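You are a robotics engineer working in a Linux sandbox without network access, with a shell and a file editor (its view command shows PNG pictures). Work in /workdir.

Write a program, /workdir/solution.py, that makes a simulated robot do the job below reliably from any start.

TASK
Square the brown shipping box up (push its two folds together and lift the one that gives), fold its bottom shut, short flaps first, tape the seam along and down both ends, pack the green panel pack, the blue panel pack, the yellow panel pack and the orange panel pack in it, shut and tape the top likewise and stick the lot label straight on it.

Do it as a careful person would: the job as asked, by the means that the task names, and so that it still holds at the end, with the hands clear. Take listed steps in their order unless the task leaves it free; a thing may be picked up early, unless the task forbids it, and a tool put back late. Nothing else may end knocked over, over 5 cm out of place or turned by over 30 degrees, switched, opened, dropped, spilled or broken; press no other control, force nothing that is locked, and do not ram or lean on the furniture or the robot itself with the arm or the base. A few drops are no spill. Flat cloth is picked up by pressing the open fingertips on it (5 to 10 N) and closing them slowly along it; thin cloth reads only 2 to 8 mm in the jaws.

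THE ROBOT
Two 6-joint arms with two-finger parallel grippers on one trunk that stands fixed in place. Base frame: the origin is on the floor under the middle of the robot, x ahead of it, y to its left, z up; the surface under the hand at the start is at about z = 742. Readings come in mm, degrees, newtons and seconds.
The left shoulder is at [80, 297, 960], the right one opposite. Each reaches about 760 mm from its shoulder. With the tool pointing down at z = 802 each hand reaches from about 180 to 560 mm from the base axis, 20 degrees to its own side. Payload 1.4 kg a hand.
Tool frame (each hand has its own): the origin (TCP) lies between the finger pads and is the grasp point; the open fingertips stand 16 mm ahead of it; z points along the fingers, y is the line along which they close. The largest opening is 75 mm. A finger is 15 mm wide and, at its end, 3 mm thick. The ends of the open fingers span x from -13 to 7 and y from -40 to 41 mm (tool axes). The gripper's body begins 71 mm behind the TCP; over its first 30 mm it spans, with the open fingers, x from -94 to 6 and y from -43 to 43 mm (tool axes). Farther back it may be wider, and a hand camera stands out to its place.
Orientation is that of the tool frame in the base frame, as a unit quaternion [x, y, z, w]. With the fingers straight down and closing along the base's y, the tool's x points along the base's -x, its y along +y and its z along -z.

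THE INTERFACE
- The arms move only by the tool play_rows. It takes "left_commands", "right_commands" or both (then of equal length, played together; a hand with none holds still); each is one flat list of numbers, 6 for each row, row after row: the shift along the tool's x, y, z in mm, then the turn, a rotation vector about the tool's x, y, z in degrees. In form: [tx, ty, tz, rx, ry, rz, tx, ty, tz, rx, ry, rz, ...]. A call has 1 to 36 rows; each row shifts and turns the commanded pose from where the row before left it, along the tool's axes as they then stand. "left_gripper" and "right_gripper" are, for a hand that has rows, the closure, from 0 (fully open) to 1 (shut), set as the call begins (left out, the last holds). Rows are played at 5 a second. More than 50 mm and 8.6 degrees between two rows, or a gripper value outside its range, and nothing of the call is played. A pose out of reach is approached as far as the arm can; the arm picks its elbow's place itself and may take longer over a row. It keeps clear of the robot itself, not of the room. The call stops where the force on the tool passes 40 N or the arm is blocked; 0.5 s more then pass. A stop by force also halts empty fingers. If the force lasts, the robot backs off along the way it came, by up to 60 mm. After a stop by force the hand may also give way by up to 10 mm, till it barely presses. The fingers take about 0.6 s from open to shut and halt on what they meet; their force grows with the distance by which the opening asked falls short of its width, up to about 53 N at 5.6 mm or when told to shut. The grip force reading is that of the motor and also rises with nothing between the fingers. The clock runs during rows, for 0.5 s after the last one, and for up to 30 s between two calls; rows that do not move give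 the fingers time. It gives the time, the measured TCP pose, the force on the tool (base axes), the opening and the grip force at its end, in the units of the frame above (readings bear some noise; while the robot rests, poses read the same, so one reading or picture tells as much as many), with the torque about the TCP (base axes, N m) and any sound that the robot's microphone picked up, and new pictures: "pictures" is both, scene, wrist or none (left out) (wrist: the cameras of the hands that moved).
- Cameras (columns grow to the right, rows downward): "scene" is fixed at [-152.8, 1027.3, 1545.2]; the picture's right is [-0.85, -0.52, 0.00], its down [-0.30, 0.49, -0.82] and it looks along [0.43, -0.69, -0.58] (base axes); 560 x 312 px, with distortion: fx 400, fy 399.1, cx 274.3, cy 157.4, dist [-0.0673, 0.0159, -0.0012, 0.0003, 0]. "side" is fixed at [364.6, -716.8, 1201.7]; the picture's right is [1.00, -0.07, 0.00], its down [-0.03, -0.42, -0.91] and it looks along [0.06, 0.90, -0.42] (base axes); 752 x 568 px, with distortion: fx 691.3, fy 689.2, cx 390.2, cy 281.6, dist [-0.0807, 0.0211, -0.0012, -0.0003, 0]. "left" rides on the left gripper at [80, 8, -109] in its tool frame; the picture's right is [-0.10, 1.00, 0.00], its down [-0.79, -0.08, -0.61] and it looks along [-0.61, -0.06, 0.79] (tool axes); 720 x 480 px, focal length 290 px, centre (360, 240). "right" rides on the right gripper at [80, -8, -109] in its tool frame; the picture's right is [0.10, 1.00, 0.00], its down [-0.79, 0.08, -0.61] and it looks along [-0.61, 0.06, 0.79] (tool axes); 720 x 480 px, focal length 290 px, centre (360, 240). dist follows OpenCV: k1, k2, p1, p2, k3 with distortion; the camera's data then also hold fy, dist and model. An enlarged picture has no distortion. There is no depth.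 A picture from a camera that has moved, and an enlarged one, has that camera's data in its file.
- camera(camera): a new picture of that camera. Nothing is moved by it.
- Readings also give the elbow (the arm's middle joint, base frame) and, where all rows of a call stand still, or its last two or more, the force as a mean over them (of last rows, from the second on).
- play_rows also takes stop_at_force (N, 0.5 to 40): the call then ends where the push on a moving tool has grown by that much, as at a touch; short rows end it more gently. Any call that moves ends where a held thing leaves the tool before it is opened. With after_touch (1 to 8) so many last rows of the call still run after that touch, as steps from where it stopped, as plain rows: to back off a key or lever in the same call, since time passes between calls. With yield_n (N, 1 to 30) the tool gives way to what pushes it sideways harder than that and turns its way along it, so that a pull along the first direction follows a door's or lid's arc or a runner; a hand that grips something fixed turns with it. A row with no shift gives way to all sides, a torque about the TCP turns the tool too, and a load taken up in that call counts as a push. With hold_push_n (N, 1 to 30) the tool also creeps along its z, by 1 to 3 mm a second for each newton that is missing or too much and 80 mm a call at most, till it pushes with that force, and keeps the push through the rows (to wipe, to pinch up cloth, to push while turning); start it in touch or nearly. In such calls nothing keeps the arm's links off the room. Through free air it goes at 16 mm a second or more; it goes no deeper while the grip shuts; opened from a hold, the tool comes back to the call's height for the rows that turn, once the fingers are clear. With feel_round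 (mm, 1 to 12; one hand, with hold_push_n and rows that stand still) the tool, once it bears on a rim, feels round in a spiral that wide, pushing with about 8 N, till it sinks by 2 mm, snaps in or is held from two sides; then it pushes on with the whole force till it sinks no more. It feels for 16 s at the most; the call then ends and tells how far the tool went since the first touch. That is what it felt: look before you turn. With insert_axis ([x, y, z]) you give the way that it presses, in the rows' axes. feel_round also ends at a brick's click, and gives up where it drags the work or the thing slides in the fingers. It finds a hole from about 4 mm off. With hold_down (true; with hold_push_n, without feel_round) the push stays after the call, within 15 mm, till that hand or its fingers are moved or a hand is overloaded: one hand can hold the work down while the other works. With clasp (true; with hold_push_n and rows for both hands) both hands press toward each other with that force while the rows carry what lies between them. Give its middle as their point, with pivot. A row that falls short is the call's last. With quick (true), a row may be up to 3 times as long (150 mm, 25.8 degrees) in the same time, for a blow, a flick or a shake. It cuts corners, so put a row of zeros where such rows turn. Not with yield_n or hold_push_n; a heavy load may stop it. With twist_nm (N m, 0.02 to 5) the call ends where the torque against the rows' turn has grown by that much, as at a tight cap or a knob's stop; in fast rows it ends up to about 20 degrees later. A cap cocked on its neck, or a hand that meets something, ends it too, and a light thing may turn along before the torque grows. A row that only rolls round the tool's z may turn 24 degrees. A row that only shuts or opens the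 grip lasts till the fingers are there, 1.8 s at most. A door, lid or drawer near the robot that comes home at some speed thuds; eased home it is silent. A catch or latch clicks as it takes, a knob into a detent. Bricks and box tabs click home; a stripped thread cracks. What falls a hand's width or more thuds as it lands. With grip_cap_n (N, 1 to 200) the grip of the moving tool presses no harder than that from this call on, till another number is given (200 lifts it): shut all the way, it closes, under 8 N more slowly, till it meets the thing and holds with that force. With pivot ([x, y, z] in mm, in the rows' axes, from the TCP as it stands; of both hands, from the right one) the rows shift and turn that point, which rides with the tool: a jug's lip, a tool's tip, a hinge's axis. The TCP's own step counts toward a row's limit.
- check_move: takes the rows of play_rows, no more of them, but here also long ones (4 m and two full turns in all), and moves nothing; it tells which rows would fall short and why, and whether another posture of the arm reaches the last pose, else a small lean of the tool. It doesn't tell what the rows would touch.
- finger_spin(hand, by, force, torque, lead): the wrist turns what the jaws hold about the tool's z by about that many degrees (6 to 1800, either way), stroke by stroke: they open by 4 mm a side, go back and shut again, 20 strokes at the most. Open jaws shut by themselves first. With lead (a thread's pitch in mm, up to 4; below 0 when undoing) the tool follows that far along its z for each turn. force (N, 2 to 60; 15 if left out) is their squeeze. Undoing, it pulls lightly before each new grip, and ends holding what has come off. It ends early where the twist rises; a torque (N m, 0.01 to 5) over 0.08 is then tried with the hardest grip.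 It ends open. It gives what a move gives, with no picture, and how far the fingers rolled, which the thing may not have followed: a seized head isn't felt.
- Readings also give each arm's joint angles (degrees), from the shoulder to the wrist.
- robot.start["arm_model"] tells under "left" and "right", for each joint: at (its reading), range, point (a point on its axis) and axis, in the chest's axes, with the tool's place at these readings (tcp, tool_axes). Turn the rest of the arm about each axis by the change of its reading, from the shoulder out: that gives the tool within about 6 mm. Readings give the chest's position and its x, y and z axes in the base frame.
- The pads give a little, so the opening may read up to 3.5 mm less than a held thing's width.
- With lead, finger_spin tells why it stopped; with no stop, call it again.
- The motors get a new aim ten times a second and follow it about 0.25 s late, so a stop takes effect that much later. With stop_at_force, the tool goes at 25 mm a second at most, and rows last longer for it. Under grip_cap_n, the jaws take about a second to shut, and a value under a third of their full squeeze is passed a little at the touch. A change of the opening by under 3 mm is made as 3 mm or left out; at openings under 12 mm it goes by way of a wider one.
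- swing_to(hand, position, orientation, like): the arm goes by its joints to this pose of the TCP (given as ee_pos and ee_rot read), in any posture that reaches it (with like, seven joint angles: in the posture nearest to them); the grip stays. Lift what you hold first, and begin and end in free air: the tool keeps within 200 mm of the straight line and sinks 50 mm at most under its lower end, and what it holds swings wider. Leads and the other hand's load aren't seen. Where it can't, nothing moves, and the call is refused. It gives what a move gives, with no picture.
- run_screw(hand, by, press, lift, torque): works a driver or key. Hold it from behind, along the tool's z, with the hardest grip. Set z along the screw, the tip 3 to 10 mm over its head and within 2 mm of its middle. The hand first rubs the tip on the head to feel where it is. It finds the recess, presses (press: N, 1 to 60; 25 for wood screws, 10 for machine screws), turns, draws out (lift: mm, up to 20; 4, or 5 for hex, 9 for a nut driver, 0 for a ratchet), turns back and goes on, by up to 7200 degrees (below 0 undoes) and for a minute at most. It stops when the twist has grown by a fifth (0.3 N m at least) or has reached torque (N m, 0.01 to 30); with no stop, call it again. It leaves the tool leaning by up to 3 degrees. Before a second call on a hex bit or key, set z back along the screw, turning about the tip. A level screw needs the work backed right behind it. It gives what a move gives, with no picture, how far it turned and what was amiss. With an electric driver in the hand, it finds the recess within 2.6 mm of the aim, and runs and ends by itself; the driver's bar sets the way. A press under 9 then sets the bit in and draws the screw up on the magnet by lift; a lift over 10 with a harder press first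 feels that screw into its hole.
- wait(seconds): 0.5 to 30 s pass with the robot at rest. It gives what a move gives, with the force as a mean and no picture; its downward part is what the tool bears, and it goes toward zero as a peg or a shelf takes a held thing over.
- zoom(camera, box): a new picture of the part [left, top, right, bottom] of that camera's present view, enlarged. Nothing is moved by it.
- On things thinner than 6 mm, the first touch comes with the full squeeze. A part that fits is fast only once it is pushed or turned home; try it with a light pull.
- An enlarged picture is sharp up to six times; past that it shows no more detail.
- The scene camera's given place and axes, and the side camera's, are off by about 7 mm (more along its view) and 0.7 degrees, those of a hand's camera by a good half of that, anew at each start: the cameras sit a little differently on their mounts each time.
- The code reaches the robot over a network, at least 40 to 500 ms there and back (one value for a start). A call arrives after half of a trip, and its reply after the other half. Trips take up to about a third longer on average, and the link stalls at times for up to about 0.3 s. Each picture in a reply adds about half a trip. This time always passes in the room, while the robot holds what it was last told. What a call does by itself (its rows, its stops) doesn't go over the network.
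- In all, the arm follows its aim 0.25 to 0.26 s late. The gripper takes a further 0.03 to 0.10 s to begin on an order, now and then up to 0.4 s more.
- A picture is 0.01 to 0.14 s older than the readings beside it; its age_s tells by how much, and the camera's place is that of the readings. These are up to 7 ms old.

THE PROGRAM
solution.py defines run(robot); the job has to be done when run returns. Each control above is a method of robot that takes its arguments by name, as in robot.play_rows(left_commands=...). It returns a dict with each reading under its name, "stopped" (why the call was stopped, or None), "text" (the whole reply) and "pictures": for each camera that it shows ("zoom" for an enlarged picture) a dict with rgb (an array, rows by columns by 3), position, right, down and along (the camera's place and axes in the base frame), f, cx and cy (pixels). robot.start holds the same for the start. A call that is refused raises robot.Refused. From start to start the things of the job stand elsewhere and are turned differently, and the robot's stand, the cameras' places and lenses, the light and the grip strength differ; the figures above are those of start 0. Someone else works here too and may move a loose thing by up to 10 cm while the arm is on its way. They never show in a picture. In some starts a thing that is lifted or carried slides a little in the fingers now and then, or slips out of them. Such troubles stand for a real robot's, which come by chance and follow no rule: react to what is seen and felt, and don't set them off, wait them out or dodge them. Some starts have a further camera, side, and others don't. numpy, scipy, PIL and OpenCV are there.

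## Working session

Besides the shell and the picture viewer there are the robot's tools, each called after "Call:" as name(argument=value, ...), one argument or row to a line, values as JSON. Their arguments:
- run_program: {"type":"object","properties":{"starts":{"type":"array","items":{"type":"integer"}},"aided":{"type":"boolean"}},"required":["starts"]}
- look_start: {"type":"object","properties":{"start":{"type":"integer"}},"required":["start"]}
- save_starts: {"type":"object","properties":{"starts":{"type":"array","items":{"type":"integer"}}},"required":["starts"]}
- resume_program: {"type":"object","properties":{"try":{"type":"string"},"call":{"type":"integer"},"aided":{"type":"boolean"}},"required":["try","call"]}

Start 0 reads:
time: 0.0
left_ee_pos: [299.3, 255.6, 996.0]
left_ee_rot: [0.0, 1.0, 0.005, -0.009]
left_force: [-0.1, 0.3, -0.9]
left_moment: [0.0, -0.01, -0.02]
left_width: 75.0
left_grasp_force: 0.0
left_joint angles: [9.1, 4.2, 0.0, 96.9, 80.0, 90.4, 9.2]
left_elbow: [98.9, 294.1, 1222.8]
right_ee_pos: [271.5, -19.9, 954.3]
right_ee_rot: [-0.001, 1.0, 0.003, -0.002]
right_force: [-0.4, -1.1, -0.4]
right_moment: [0.01, 0.04, 0.01]
right_width: 75.0
right_grasp_force: 0.1
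right_joint angles: [47.5, 23.8, 0.0, 81.5, 74.5, 89.7, 47.4]
right_elbow: [145.1, -206.9, 1202.0]
chest position: [-0.1, -0.1, 959.9]
chest axes: [[1.0, -0.0002, 0.0], [0.0002, 1.0, 0.0], [0.0, 0.0, 1.0]]
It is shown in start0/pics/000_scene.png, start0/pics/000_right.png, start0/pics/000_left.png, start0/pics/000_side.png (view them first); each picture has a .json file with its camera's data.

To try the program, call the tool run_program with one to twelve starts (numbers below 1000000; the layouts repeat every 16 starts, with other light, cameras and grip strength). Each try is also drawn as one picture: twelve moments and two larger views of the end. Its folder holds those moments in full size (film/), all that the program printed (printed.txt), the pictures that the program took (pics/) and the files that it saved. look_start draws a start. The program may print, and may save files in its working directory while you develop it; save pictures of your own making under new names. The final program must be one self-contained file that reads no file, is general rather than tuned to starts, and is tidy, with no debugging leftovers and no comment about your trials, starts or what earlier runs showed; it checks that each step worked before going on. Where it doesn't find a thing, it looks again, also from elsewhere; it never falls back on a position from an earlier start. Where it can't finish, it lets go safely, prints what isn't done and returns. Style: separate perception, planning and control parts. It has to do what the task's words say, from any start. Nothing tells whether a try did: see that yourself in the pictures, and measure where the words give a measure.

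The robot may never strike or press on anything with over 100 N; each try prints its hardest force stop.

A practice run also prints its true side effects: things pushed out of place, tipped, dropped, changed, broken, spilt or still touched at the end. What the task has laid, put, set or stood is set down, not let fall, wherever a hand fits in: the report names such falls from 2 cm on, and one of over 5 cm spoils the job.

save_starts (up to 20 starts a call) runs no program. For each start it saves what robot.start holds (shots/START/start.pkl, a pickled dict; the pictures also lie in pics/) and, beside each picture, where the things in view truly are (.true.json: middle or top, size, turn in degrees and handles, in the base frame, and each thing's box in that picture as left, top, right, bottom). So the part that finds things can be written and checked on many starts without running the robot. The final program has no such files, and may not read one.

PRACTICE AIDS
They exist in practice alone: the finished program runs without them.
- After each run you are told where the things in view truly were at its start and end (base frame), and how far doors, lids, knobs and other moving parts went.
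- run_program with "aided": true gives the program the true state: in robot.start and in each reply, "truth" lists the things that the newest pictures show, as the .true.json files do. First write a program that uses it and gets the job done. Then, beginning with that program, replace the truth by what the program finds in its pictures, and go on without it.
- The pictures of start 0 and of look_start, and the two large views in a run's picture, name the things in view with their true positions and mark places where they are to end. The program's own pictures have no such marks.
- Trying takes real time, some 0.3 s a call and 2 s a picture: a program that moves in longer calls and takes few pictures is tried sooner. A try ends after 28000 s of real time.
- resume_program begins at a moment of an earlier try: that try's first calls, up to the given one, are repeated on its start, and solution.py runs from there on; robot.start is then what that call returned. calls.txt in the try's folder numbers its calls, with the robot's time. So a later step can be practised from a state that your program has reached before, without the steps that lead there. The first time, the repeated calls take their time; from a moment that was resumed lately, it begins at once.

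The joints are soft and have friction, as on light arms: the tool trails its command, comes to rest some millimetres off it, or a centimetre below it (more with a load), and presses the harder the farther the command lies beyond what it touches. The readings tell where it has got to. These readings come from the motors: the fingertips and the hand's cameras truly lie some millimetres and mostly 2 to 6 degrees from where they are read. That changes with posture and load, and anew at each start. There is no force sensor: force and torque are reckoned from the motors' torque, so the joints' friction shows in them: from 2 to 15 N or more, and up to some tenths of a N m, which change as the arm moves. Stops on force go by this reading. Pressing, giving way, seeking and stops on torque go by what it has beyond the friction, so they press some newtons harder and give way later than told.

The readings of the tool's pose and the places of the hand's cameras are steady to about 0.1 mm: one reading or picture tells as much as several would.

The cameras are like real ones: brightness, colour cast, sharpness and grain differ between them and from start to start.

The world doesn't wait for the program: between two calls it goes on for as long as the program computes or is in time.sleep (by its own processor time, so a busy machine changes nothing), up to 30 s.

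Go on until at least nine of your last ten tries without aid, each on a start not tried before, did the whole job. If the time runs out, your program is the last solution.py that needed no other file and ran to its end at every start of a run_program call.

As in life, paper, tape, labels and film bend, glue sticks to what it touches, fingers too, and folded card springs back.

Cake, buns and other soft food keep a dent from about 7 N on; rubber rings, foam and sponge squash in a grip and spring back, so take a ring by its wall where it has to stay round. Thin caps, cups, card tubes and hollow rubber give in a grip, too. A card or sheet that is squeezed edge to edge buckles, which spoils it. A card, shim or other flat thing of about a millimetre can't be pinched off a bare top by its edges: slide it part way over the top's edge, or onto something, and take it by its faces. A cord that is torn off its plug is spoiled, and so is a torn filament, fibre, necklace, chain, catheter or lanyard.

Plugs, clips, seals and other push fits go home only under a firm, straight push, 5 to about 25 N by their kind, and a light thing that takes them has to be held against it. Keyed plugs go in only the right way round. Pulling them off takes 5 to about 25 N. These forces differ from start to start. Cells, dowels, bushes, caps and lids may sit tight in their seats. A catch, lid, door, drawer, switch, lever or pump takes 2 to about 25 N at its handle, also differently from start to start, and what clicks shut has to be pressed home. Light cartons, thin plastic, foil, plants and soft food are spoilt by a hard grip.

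```bash
cd /workdir; ls -laR . | head -50; cat start0/pics/*.json; nproc; free -g; python3 -c "import sys; print(sys.version)"; pip list 2>/dev/null
```

```text
.:
total 16
drwxr-xr-x  4 agent agent 4096 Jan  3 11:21 .
drwxr-xr-x 22 root  root  4096 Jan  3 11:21 ..
drwxr-xr-x  2 agent agent 4096 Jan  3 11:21 pics
drwxr-xr-x  3 agent agent 4096 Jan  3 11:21 start0

./pics:
total 8
drwxr-xr-x 2 agent agent 4096 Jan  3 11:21 .
drwxr-xr-x 4 agent agent 4096 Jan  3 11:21 ..

./start0:
total 12
drwxr-xr-x 3 agent agent 4096 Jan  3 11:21 .
drwxr-xr-x 4 agent agent 4096 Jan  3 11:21 ..
drwxr-xr-x 2 agent agent 4096 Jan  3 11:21 pics

./start0/pics:
total 1696
drwxr-xr-x 2 agent agent   4096 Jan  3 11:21 .
drwxr-xr-x 3 agent agent   4096 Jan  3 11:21 ..
-rw-r--r-- 1 agent agent    196 Jan  1  1970 000_left.json
-rw-r--r-- 1 agent agent 401337 Jan  1  1970 000_left.png
-rw-r--r-- 1 agent agent    196 Jan  1  1970 000_right.json
-rw-r--r-- 1 agent agent 486371 Jan  1  1970 000_right.png
-rw-r--r-- 1 agent agent    276 Jan  1  1970 000_scene.json
-rw-r--r-- 1 agent agent 273869 Jan  1  1970 000_scene.png
-rw-r--r-- 1 agent agent    276 Jan  1  1970 000_side.json
-rw-r--r-- 1 agent agent 548551 Jan  1  1970 000_side.png
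{"position": [219.8, 263.6, 1107.3], "right": [0.0964, 0.9953, 0.0084], "down": [0.7978, -0.0823, 0.5973], "along": [0.5952, -0.0509, -0.802], "f": 290.4, "cx": 360.0, "cy": 240.0, "age_s": 0.027}{"position": [191.6, -28.4, 1063.7], "right": [-0.1003, 0.9949, 0.0064], "down": [0.7887, 0.0756, 0.6101], "along": [0.6065, 0.0662, -0.7923], "f": 290.4, "cx": 360.0, "cy": 240.0, "age_s": 0.034}{"position": [-152.8, 1027.3, 1545.2], "right": [-0.852, -0.5236, 0.0], "down": [-0.3031, 0.4931, -0.8155], "along": [0.427, -0.6947, -0.5788], "f": 400.0, "cx": 274.3, "cy": 157.4, "fy": 399.1, "dist": [-0.0673, 0.0159, -0.0012, 0.0003, 0], "model": "radial", "age_s": 0.059}{"position": [364.6, -716.8, 1201.7], "right": [0.9978, -0.067, 0.0], "down": [-0.0284, -0.4232, -0.9056], "along": [0.0607, 0.9035, -0.4242], "f": 691.3, "cx": 390.2, "cy": 281.6, "fy": 689.2, "dist": [-0.0807, 0.0211, -0.0012, -0.0003, 0], "model": "radial", "age_s": 0.108}2
               total        used        free      shared  buff/cache   available
Mem:               3           0           3           0           0           3
Swap:              0           0           0
3.13.15 (main, Aug  5 2026, 12:25:43) [GCC 15.3.0]
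```

View /workdir/start0/pics/000_scene.png

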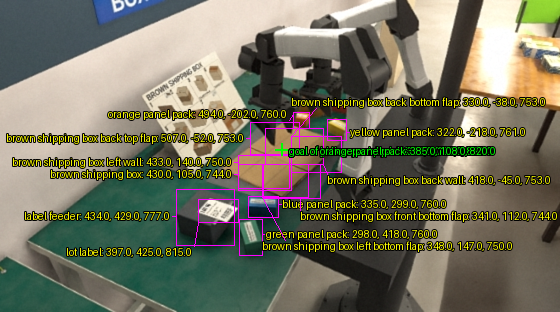

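View /workdir/start0/pics/000_side.png

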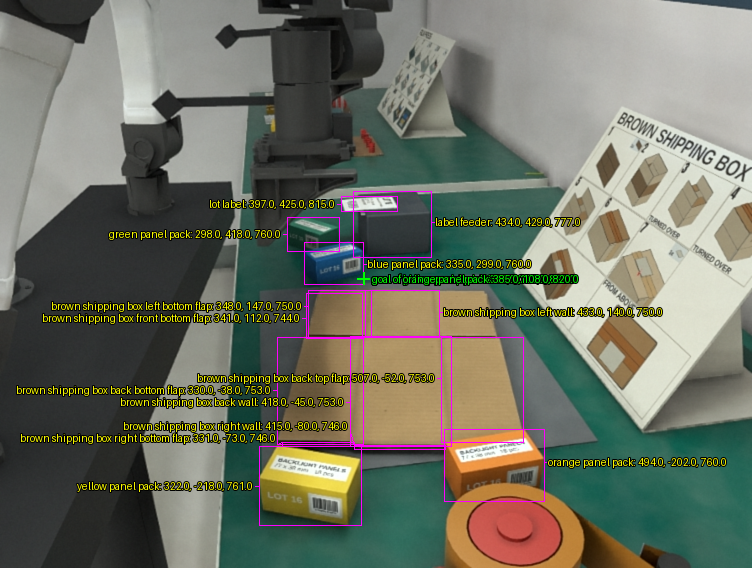

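View /workdir/start0/pics/000_left.png

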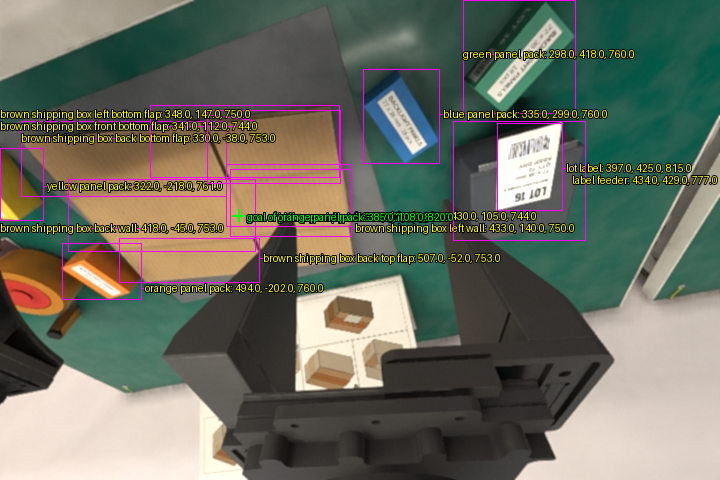

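View /workdir/start0/pics/000_right.png

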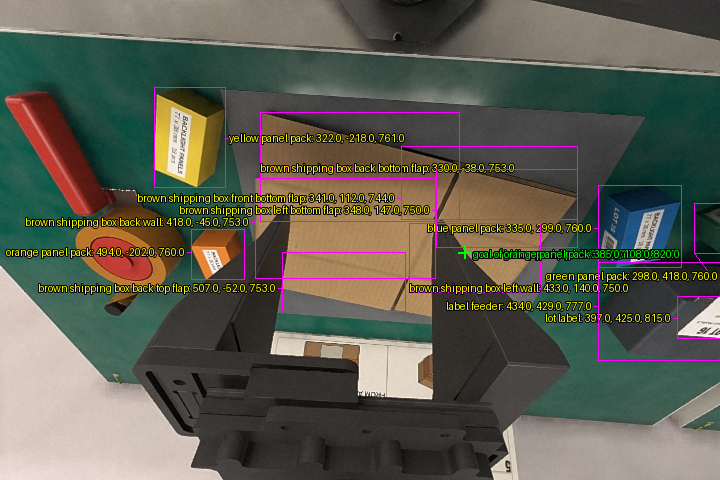

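Call:
save_starts(
  starts=[0,1,2,3,4,5,6,7,8,9,10,11,12,13,14,15],
)

```text
shots/0: start.pkl, pics/000_scene.true.json, pics/000_right.true.json, pics/000_left.true.json, pics/000_side.true.json
shots/1: start.pkl, pics/000_scene.true.json, pics/000_right.true.json, pics/000_left.true.json, pics/000_side.true.json
shots/2: start.pkl, pics/000_scene.true.json, pics/000_right.true.json, pics/000_left.true.json, pics/000_side.true.json
shots/3: start.pkl, pics/000_scene.true.json, pics/000_right.true.json, pics/000_left.true.json, pics/000_side.true.json
shots/4: start.pkl, pics/000_scene.true.json, pics/000_right.true.json, pics/000_left.true.json, pics/000_side.true.json
shots/5: start.pkl, pics/000_scene.true.json, pics/000_right.true.json, pics/000_left.true.json, pics/000_side.true.json
shots/6: start.pkl, pics/000_scene.true.json, pics/000_right.true.json, pics/000_left.true.json, pics/000_side.true.json
shots/7: start.pkl, pics/000_scene.true.json, pics/000_right.true.json, pics/000_left.true.json, pics/000_side.true.json
shots/8: start.pkl, pics/000_scene.true.json, pics/000_right.true.json, pics/000_left.true.json, pics/000_side.true.json
shots/9: start.pkl, pics/000_scene.true.json, pics/000_right.true.json, pics/000_left.true.json, pics/000_side.true.json
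shots/10: start.pkl, pics/000_scene.true.json, pics/000_right.true.json, pics/000_left.true.json, pics/000_side.true.json
shots/11: start.pkl, pics/000_scene.true.json, pics/000_right.true.json, pics/000_left.true.json, pics/000_side.true.json
shots/12: start.pkl, pics/000_scene.true.json, pics/000_right.true.json, pics/000_left.true.json, pics/000_side.true.json
shots/13: start.pkl, pics/000_scene.true.json, pics/000_right.true.json, pics/000_left.true.json, pics/000_side.true.json
shots/14: start.pkl, pics/000_scene.true.json, pics/000_right.true.json, pics/000_left.true.json, pics/000_side.true.json
shots/15: start.pkl, pics/000_scene.true.json, pics/000_right.true.json, pics/000_left.true.json, pics/000_side.true.json
```

```bash
cd /workdir; ls shots/0 shots/0/pics; cat shots/0/pics/000_right.true.json; echo; python3 -c "
import pickle
s=pickle.load(open('shots/0/start.pkl','rb'))
for k,v in s.items():
    if k=='pictures':
        for c,p in v.items(): print(c,{a:(b if a!='rgb' else b.shape) for a,b in p.items()})
    else: print(k,':',v)
"
```

```text
shots/0:
pics
start.pkl

shots/0/pics:
000_left.json
000_left.png
000_left.true.json
000_right.json
000_right.png
000_right.true.json
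000_scene.json
000_scene.png
000_scene.true.json
000_side.json
000_side.png
000_side.true.json
{"time_s": 0.0, "things": [{"name": "brown shipping box", "centre": [430.0, 105.0, 744.0], "size": [220.0, 101.0, 4.0], "yaw": -94.0, "tilt": 0, "foot_top_z": [742.0, 745.0]}, {"name": "green panel pack", "centre": [298.0, 418.0, 760.0], "size": [82.0, 46.0, 40.0], "yaw": -43.0, "tilt": 0, "foot_top_z": [740.0, 780.0], "box": [694, 203, 720, 253]}, {"name": "brown shipping box inside", "top": [385.0, 108.0, 820.0], "size": [208.0, 138.0], "yaw": -94.0}, {"name": "blue panel pack", "centre": [335.0, 299.0, 760.0], "size": [82.0, 46.0, 40.0], "yaw": 27.0, "tilt": 0, "foot_top_z": [740.0, 780.0], "box": [598, 185, 681, 267]}, {"name": "yellow panel pack", "centre": [322.0, -218.0, 761.0], "size": [82.0, 46.0, 40.0], "yaw": -16.0, "tilt": 2, "foot_top_z": [740.0, 782.0], "box": [154, 87, 225, 187]}, {"name": "orange panel pack", "centre": [494.0, -202.0, 760.0], "size": [82.0, 46.0, 40.0], "yaw": 10.0, "tilt": 0, "foot_top_z": [740.0, 780.0], "box": [191, 229, 244, 279]}, {"name": "lot label", "centre": [397.0, 425.0, 815.0], "size": [60.0, 90.0, 0.0], "yaw": -84.0, "tilt": 0, "foot_top_z": [814.0, 816.0], "box": [677, 296, 720, 338]}, {"name": "brown shipping box back bottom flap", "centre": [330.0, -38.0, 753.0], "handles": [[297.0, -71.0, 753.0]], "moves": "turns", "axis": [-0.08, -1.0, 0.0], "pivot": [368.0, -41.0, 753.0], "now": 0.0, "shut_open": [90.0, 0.0], "box": [260, 112, 459, 221]}, {"name": "brown shipping box right bottom flap", "centre": [331.0, -73.0, 746.0], "handles": [[303.0, -47.0, 746.0]], "moves": "turns", "axis": [0.08, 1.0, -0.03], "pivot": [369.0, -76.0, 746.0], "now": -0.0, "shut_open": [90.0, 0.0]}, {"name": "brown shipping box back wall", "centre": [418.0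, -45.0, 753.0], "moves": "turns", "axis": [-1.0, 0.08, 0.0], "pivot": [410.0, -154.0, 751.0], "now": 178.0, "shut_open": [90.0, 0.0], "box": [255, 178, 435, 278]}, {"name": "brown shipping box right wall", "centre": [415.0, -80.0, 746.0], "moves": "turns", "axis": [-1.0, 0.08, 0.0], "pivot": [421.0, -5.0, 745.0], "now": 2.0, "shut_open": [90.0, 0.0]}, {"name": "brown shipping box front bottom flap", "centre": [341.0, 112.0, 744.0], "handles": [[314.0, 150.0, 744.0]], "moves": "turns", "axis": [0.08, 1.0, 0.0], "pivot": [379.0, 109.0, 744.0], "now": 0.0, "shut_open": [90.0, 0.0], "box": [401, 146, 577, 219]}, {"name": "brown shipping box left bottom flap", "centre": [348.0, 147.0, 750.0], "handles": [[316.0, 125.0, 751.0]], "moves": "turns", "axis": [-0.08, -1.0, 0.03], "pivot": [386.0, 144.0, 750.0], "now": 0.0, "shut_open": [90.0, 0.0], "box": [436, 169, 577, 247]}, {"name": "brown shipping box left wall", "centre": [433.0, 140.0, 750.0], "moves": "turns", "axis": [-1.0, 0.08, 0.0], "pivot": [427.0, 65.0, 751.0], "now": 2.0, "shut_open": [90.0, 0.0], "box": [409, 223, 540, 292]}, {"name": "brown shipping box back top flap", "centre": [507.0, -52.0, 753.0], "handles": [[536.0, -54.0, 753.0]], "moves": "turns", "axis": [0.08, 1.0, 0.0], "pivot": [469.0, -49.0, 753.0], "now": 0.0, "shut_open": [90.0, 0.0], "box": [282, 252, 405, 311]}, {"name": "label feeder", "centre": [434.0, 429.0, 777.0], "size": [120.0, 118.0, 75.0], "yaw": -84.0, "tilt": 0, "foot_top_z": [740.0, 815.0], "box": [598, 262, 720, 360]}]}
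stopped : None
text : time: 0.0
left_ee_pos: [299.3, 255.6, 996.0]
left_ee_rot: [0.0, 1.0, 0.005, -0.009]
left_force: [-0.1, 0.3, -0.9]
left_moment: [0.0, -0.01, -0.02]
left_width: 75.0
left_grasp_force: 0.0
left_joint angles: [9.1, 4.2, 0.0, 96.9, 80.0, 90.4, 9.2]
left_elbow: [98.9, 294.1, 1222.8]
right_ee_pos: [271.5, -19.9, 954.3]
right_ee_rot: [-0.001, 1.0, 0.003, -0.002]
right_force: [-0.4, -1.1, -0.4]
right_moment: [0.01, 0.04, 0.01]
right_width: 75.0
right_grasp_force: 0.1
right_joint angles: [47.5, 23.8, 0.0, 81.5, 74.5, 89.7, 47.4]
right_elbow: [145.1, -206.9, 1202.0]
chest position: [-0.1, -0.1, 959.9]
chest axes: [[1.0, -0.0002, 0.0], [0.0002, 1.0, 0.0], [0.0, 0.0, 1.0]]
time : 0.0
left_ee_pos : [299.3, 255.6, 996.0]
left_ee_rot : [0.0, 1.0, 0.005, -0.009]
left_force : [-0.1, 0.3, -0.9]
left_moment : [0.0, -0.01, -0.02]
left_width : 75.0
left_grasp_force : 0.0
left_joint angles : [9.1, 4.2, 0.0, 96.9, 80.0, 90.4, 9.2]
left_elbow : [98.9, 294.1, 1222.8]
right_ee_pos : [271.5, -19.9, 954.3]
right_ee_rot : [-0.001, 1.0, 0.003, -0.002]
right_force : [-0.4, -1.1, -0.4]
right_moment : [0.01, 0.04, 0.01]
right_width : 75.0
right_grasp_force : 0.1
right_joint angles : [47.5, 23.8, 0.0, 81.5, 74.5, 89.7, 47.4]
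right_elbow : [145.1, -206.9, 1202.0]
chest position : [-0.1, -0.1, 959.9]
chest axes : [[1.0, -0.0002, 0.0], [0.0002, 1.0, 0.0], [0.0, 0.0, 1.0]]
scene {'position': array([-152.8, 1027.3, 1545.2]), 'right': array([-0.852 , -0.5236,  0.    ]), 'down': array([-0.3031,  0.4931, -0.8155]), 'along': array([ 0.427 , -0.6947, -0.5788]), 'f': 400.0, 'cx': 274.3, 'cy': 157.4, 'fy': 399.1, 'dist': array([-0.0673,  0.0159, -0.0012,  0.0003,  0.    ]), 'model': 'radial', 'age_s': 0.059, 'rgb': (312, 560, 3)}
right {'position': array([ 191.6,  -28.4, 1063.7]), 'right': array([-0.1003,  0.9949,  0.0064]), 'down': array([0.7887, 0.0756, 0.6101]), 'along': array([ 0.6065,  0.0662, -0.7923]), 'f': 290.4, 'cx': 360.0, 'cy': 240.0, 'age_s': 0.034, 'rgb': (480, 720, 3)}
left {'position': array([ 219.8,  263.6, 1107.3]), 'right': array([0.0964, 0.9953, 0.0084]), 'down': array([ 0.7978, -0.0823,  0.5973]), 'along': array([ 0.5952, -0.0509, -0.802 ]), 'f': 290.4, 'cx': 360.0, 'cy': 240.0, 'age_s': 0.027, 'rgb': (480, 720, 3)}
side {'position': array([ 364.6, -716.8, 1201.7]), 'right': array([ 0.9978, -0.067 ,  0.    ]), 'down': array([-0.0284, -0.4232, -0.9056]), 'along': array([ 0.0607,  0.9035, -0.4242]), 'f': 691.3, 'cx': 390.2, 'cy': 281.6, 'fy': 689.2, 'dist': array([-0.0807,  0.0211, -0.0012, -0.0003,  0.    ]), 'model': 'radial', 'age_s': 0.108, 'rgb': (568, 752, 3)}
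arm_model : {'left': {'at': [9.15, 4.15, 0.0, 96.87, 80.03, 90.39, 9.15], 'range': [[-148.0, 173.0], [-88.0, 118.0], [0.0, 0.0], [2.0, 175.0], [-88.0, 88.0], [2.0, 178.0], [-118.0, 118.0]], 'point': [[60.0, 300.0, -40.9], [79.7, 296.8, 0.0], [79.7, 296.8, 0.0], [98.6, 293.8, 263.3], [347.4, 253.7, 275.4], [385.0, 247.7, 200.6], [345.4, 254.3, 166.1]], 'axis': [[0.0, 0.0, -1.0], [0.1589, 0.9873, 0.0], [0.0, 0.0, 0.0], [0.1589, 0.9873, 0.0], [0.1589, 0.9873, 0.0], [0.9871, -0.1589, -0.0184], [0.0171, -0.0096, 0.9998]], 'slides': [False, False, False, False, False, False, False], 'tcp': [299.2, 255.5, 35.9], 'tool_axes': [[-0.9999, -0.0002, 0.0171], [0.0, 1.0, 0.0096], [-0.0171, 0.0096, -0.9998]]}, 'right': {'at': [47.51, 23.82, 0.0, 81.55, 74.5, 89.67, 47.39], 'range': [[-148.0, 173.0], [-88.0, 118.0], [0.0, 0.0], [2.0, 175.0], [-88.0, 88.0], [2.0, 178.0], [-118.0, 118.0]], 'point': [[60.0, -300.0, -40.9], [73.5, -285.2, 0.0], [73.5, -285.2, 0.0], [145.5, -206.6, 241.5], [315.8, -20.7, 234.5], [342.6, 8.5, 160.5], [315.9, -20.4, 125.2]], 'axis': [[0.0, 0.0, 1.0], [-0.7374, 0.6755, 0.0], [0.0, 0.0, 0.0], [-0.7374, 0.6755, 0.0], [-0.7374, 0.6755, 0.0], [-0.6755, -0.7374, -0.0023], [-0.0027, 0.0056, -1.0]], 'slides': [False, False, False, False, False, False, False], 'tcp': [271.5, -19.8, -5.7], 'tool_axes': [[-1.0, -0.0021, 0.0027], [-0.0021, 1.0, 0.0056], [-0.0027, 0.0056, -1.0]]}}
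```

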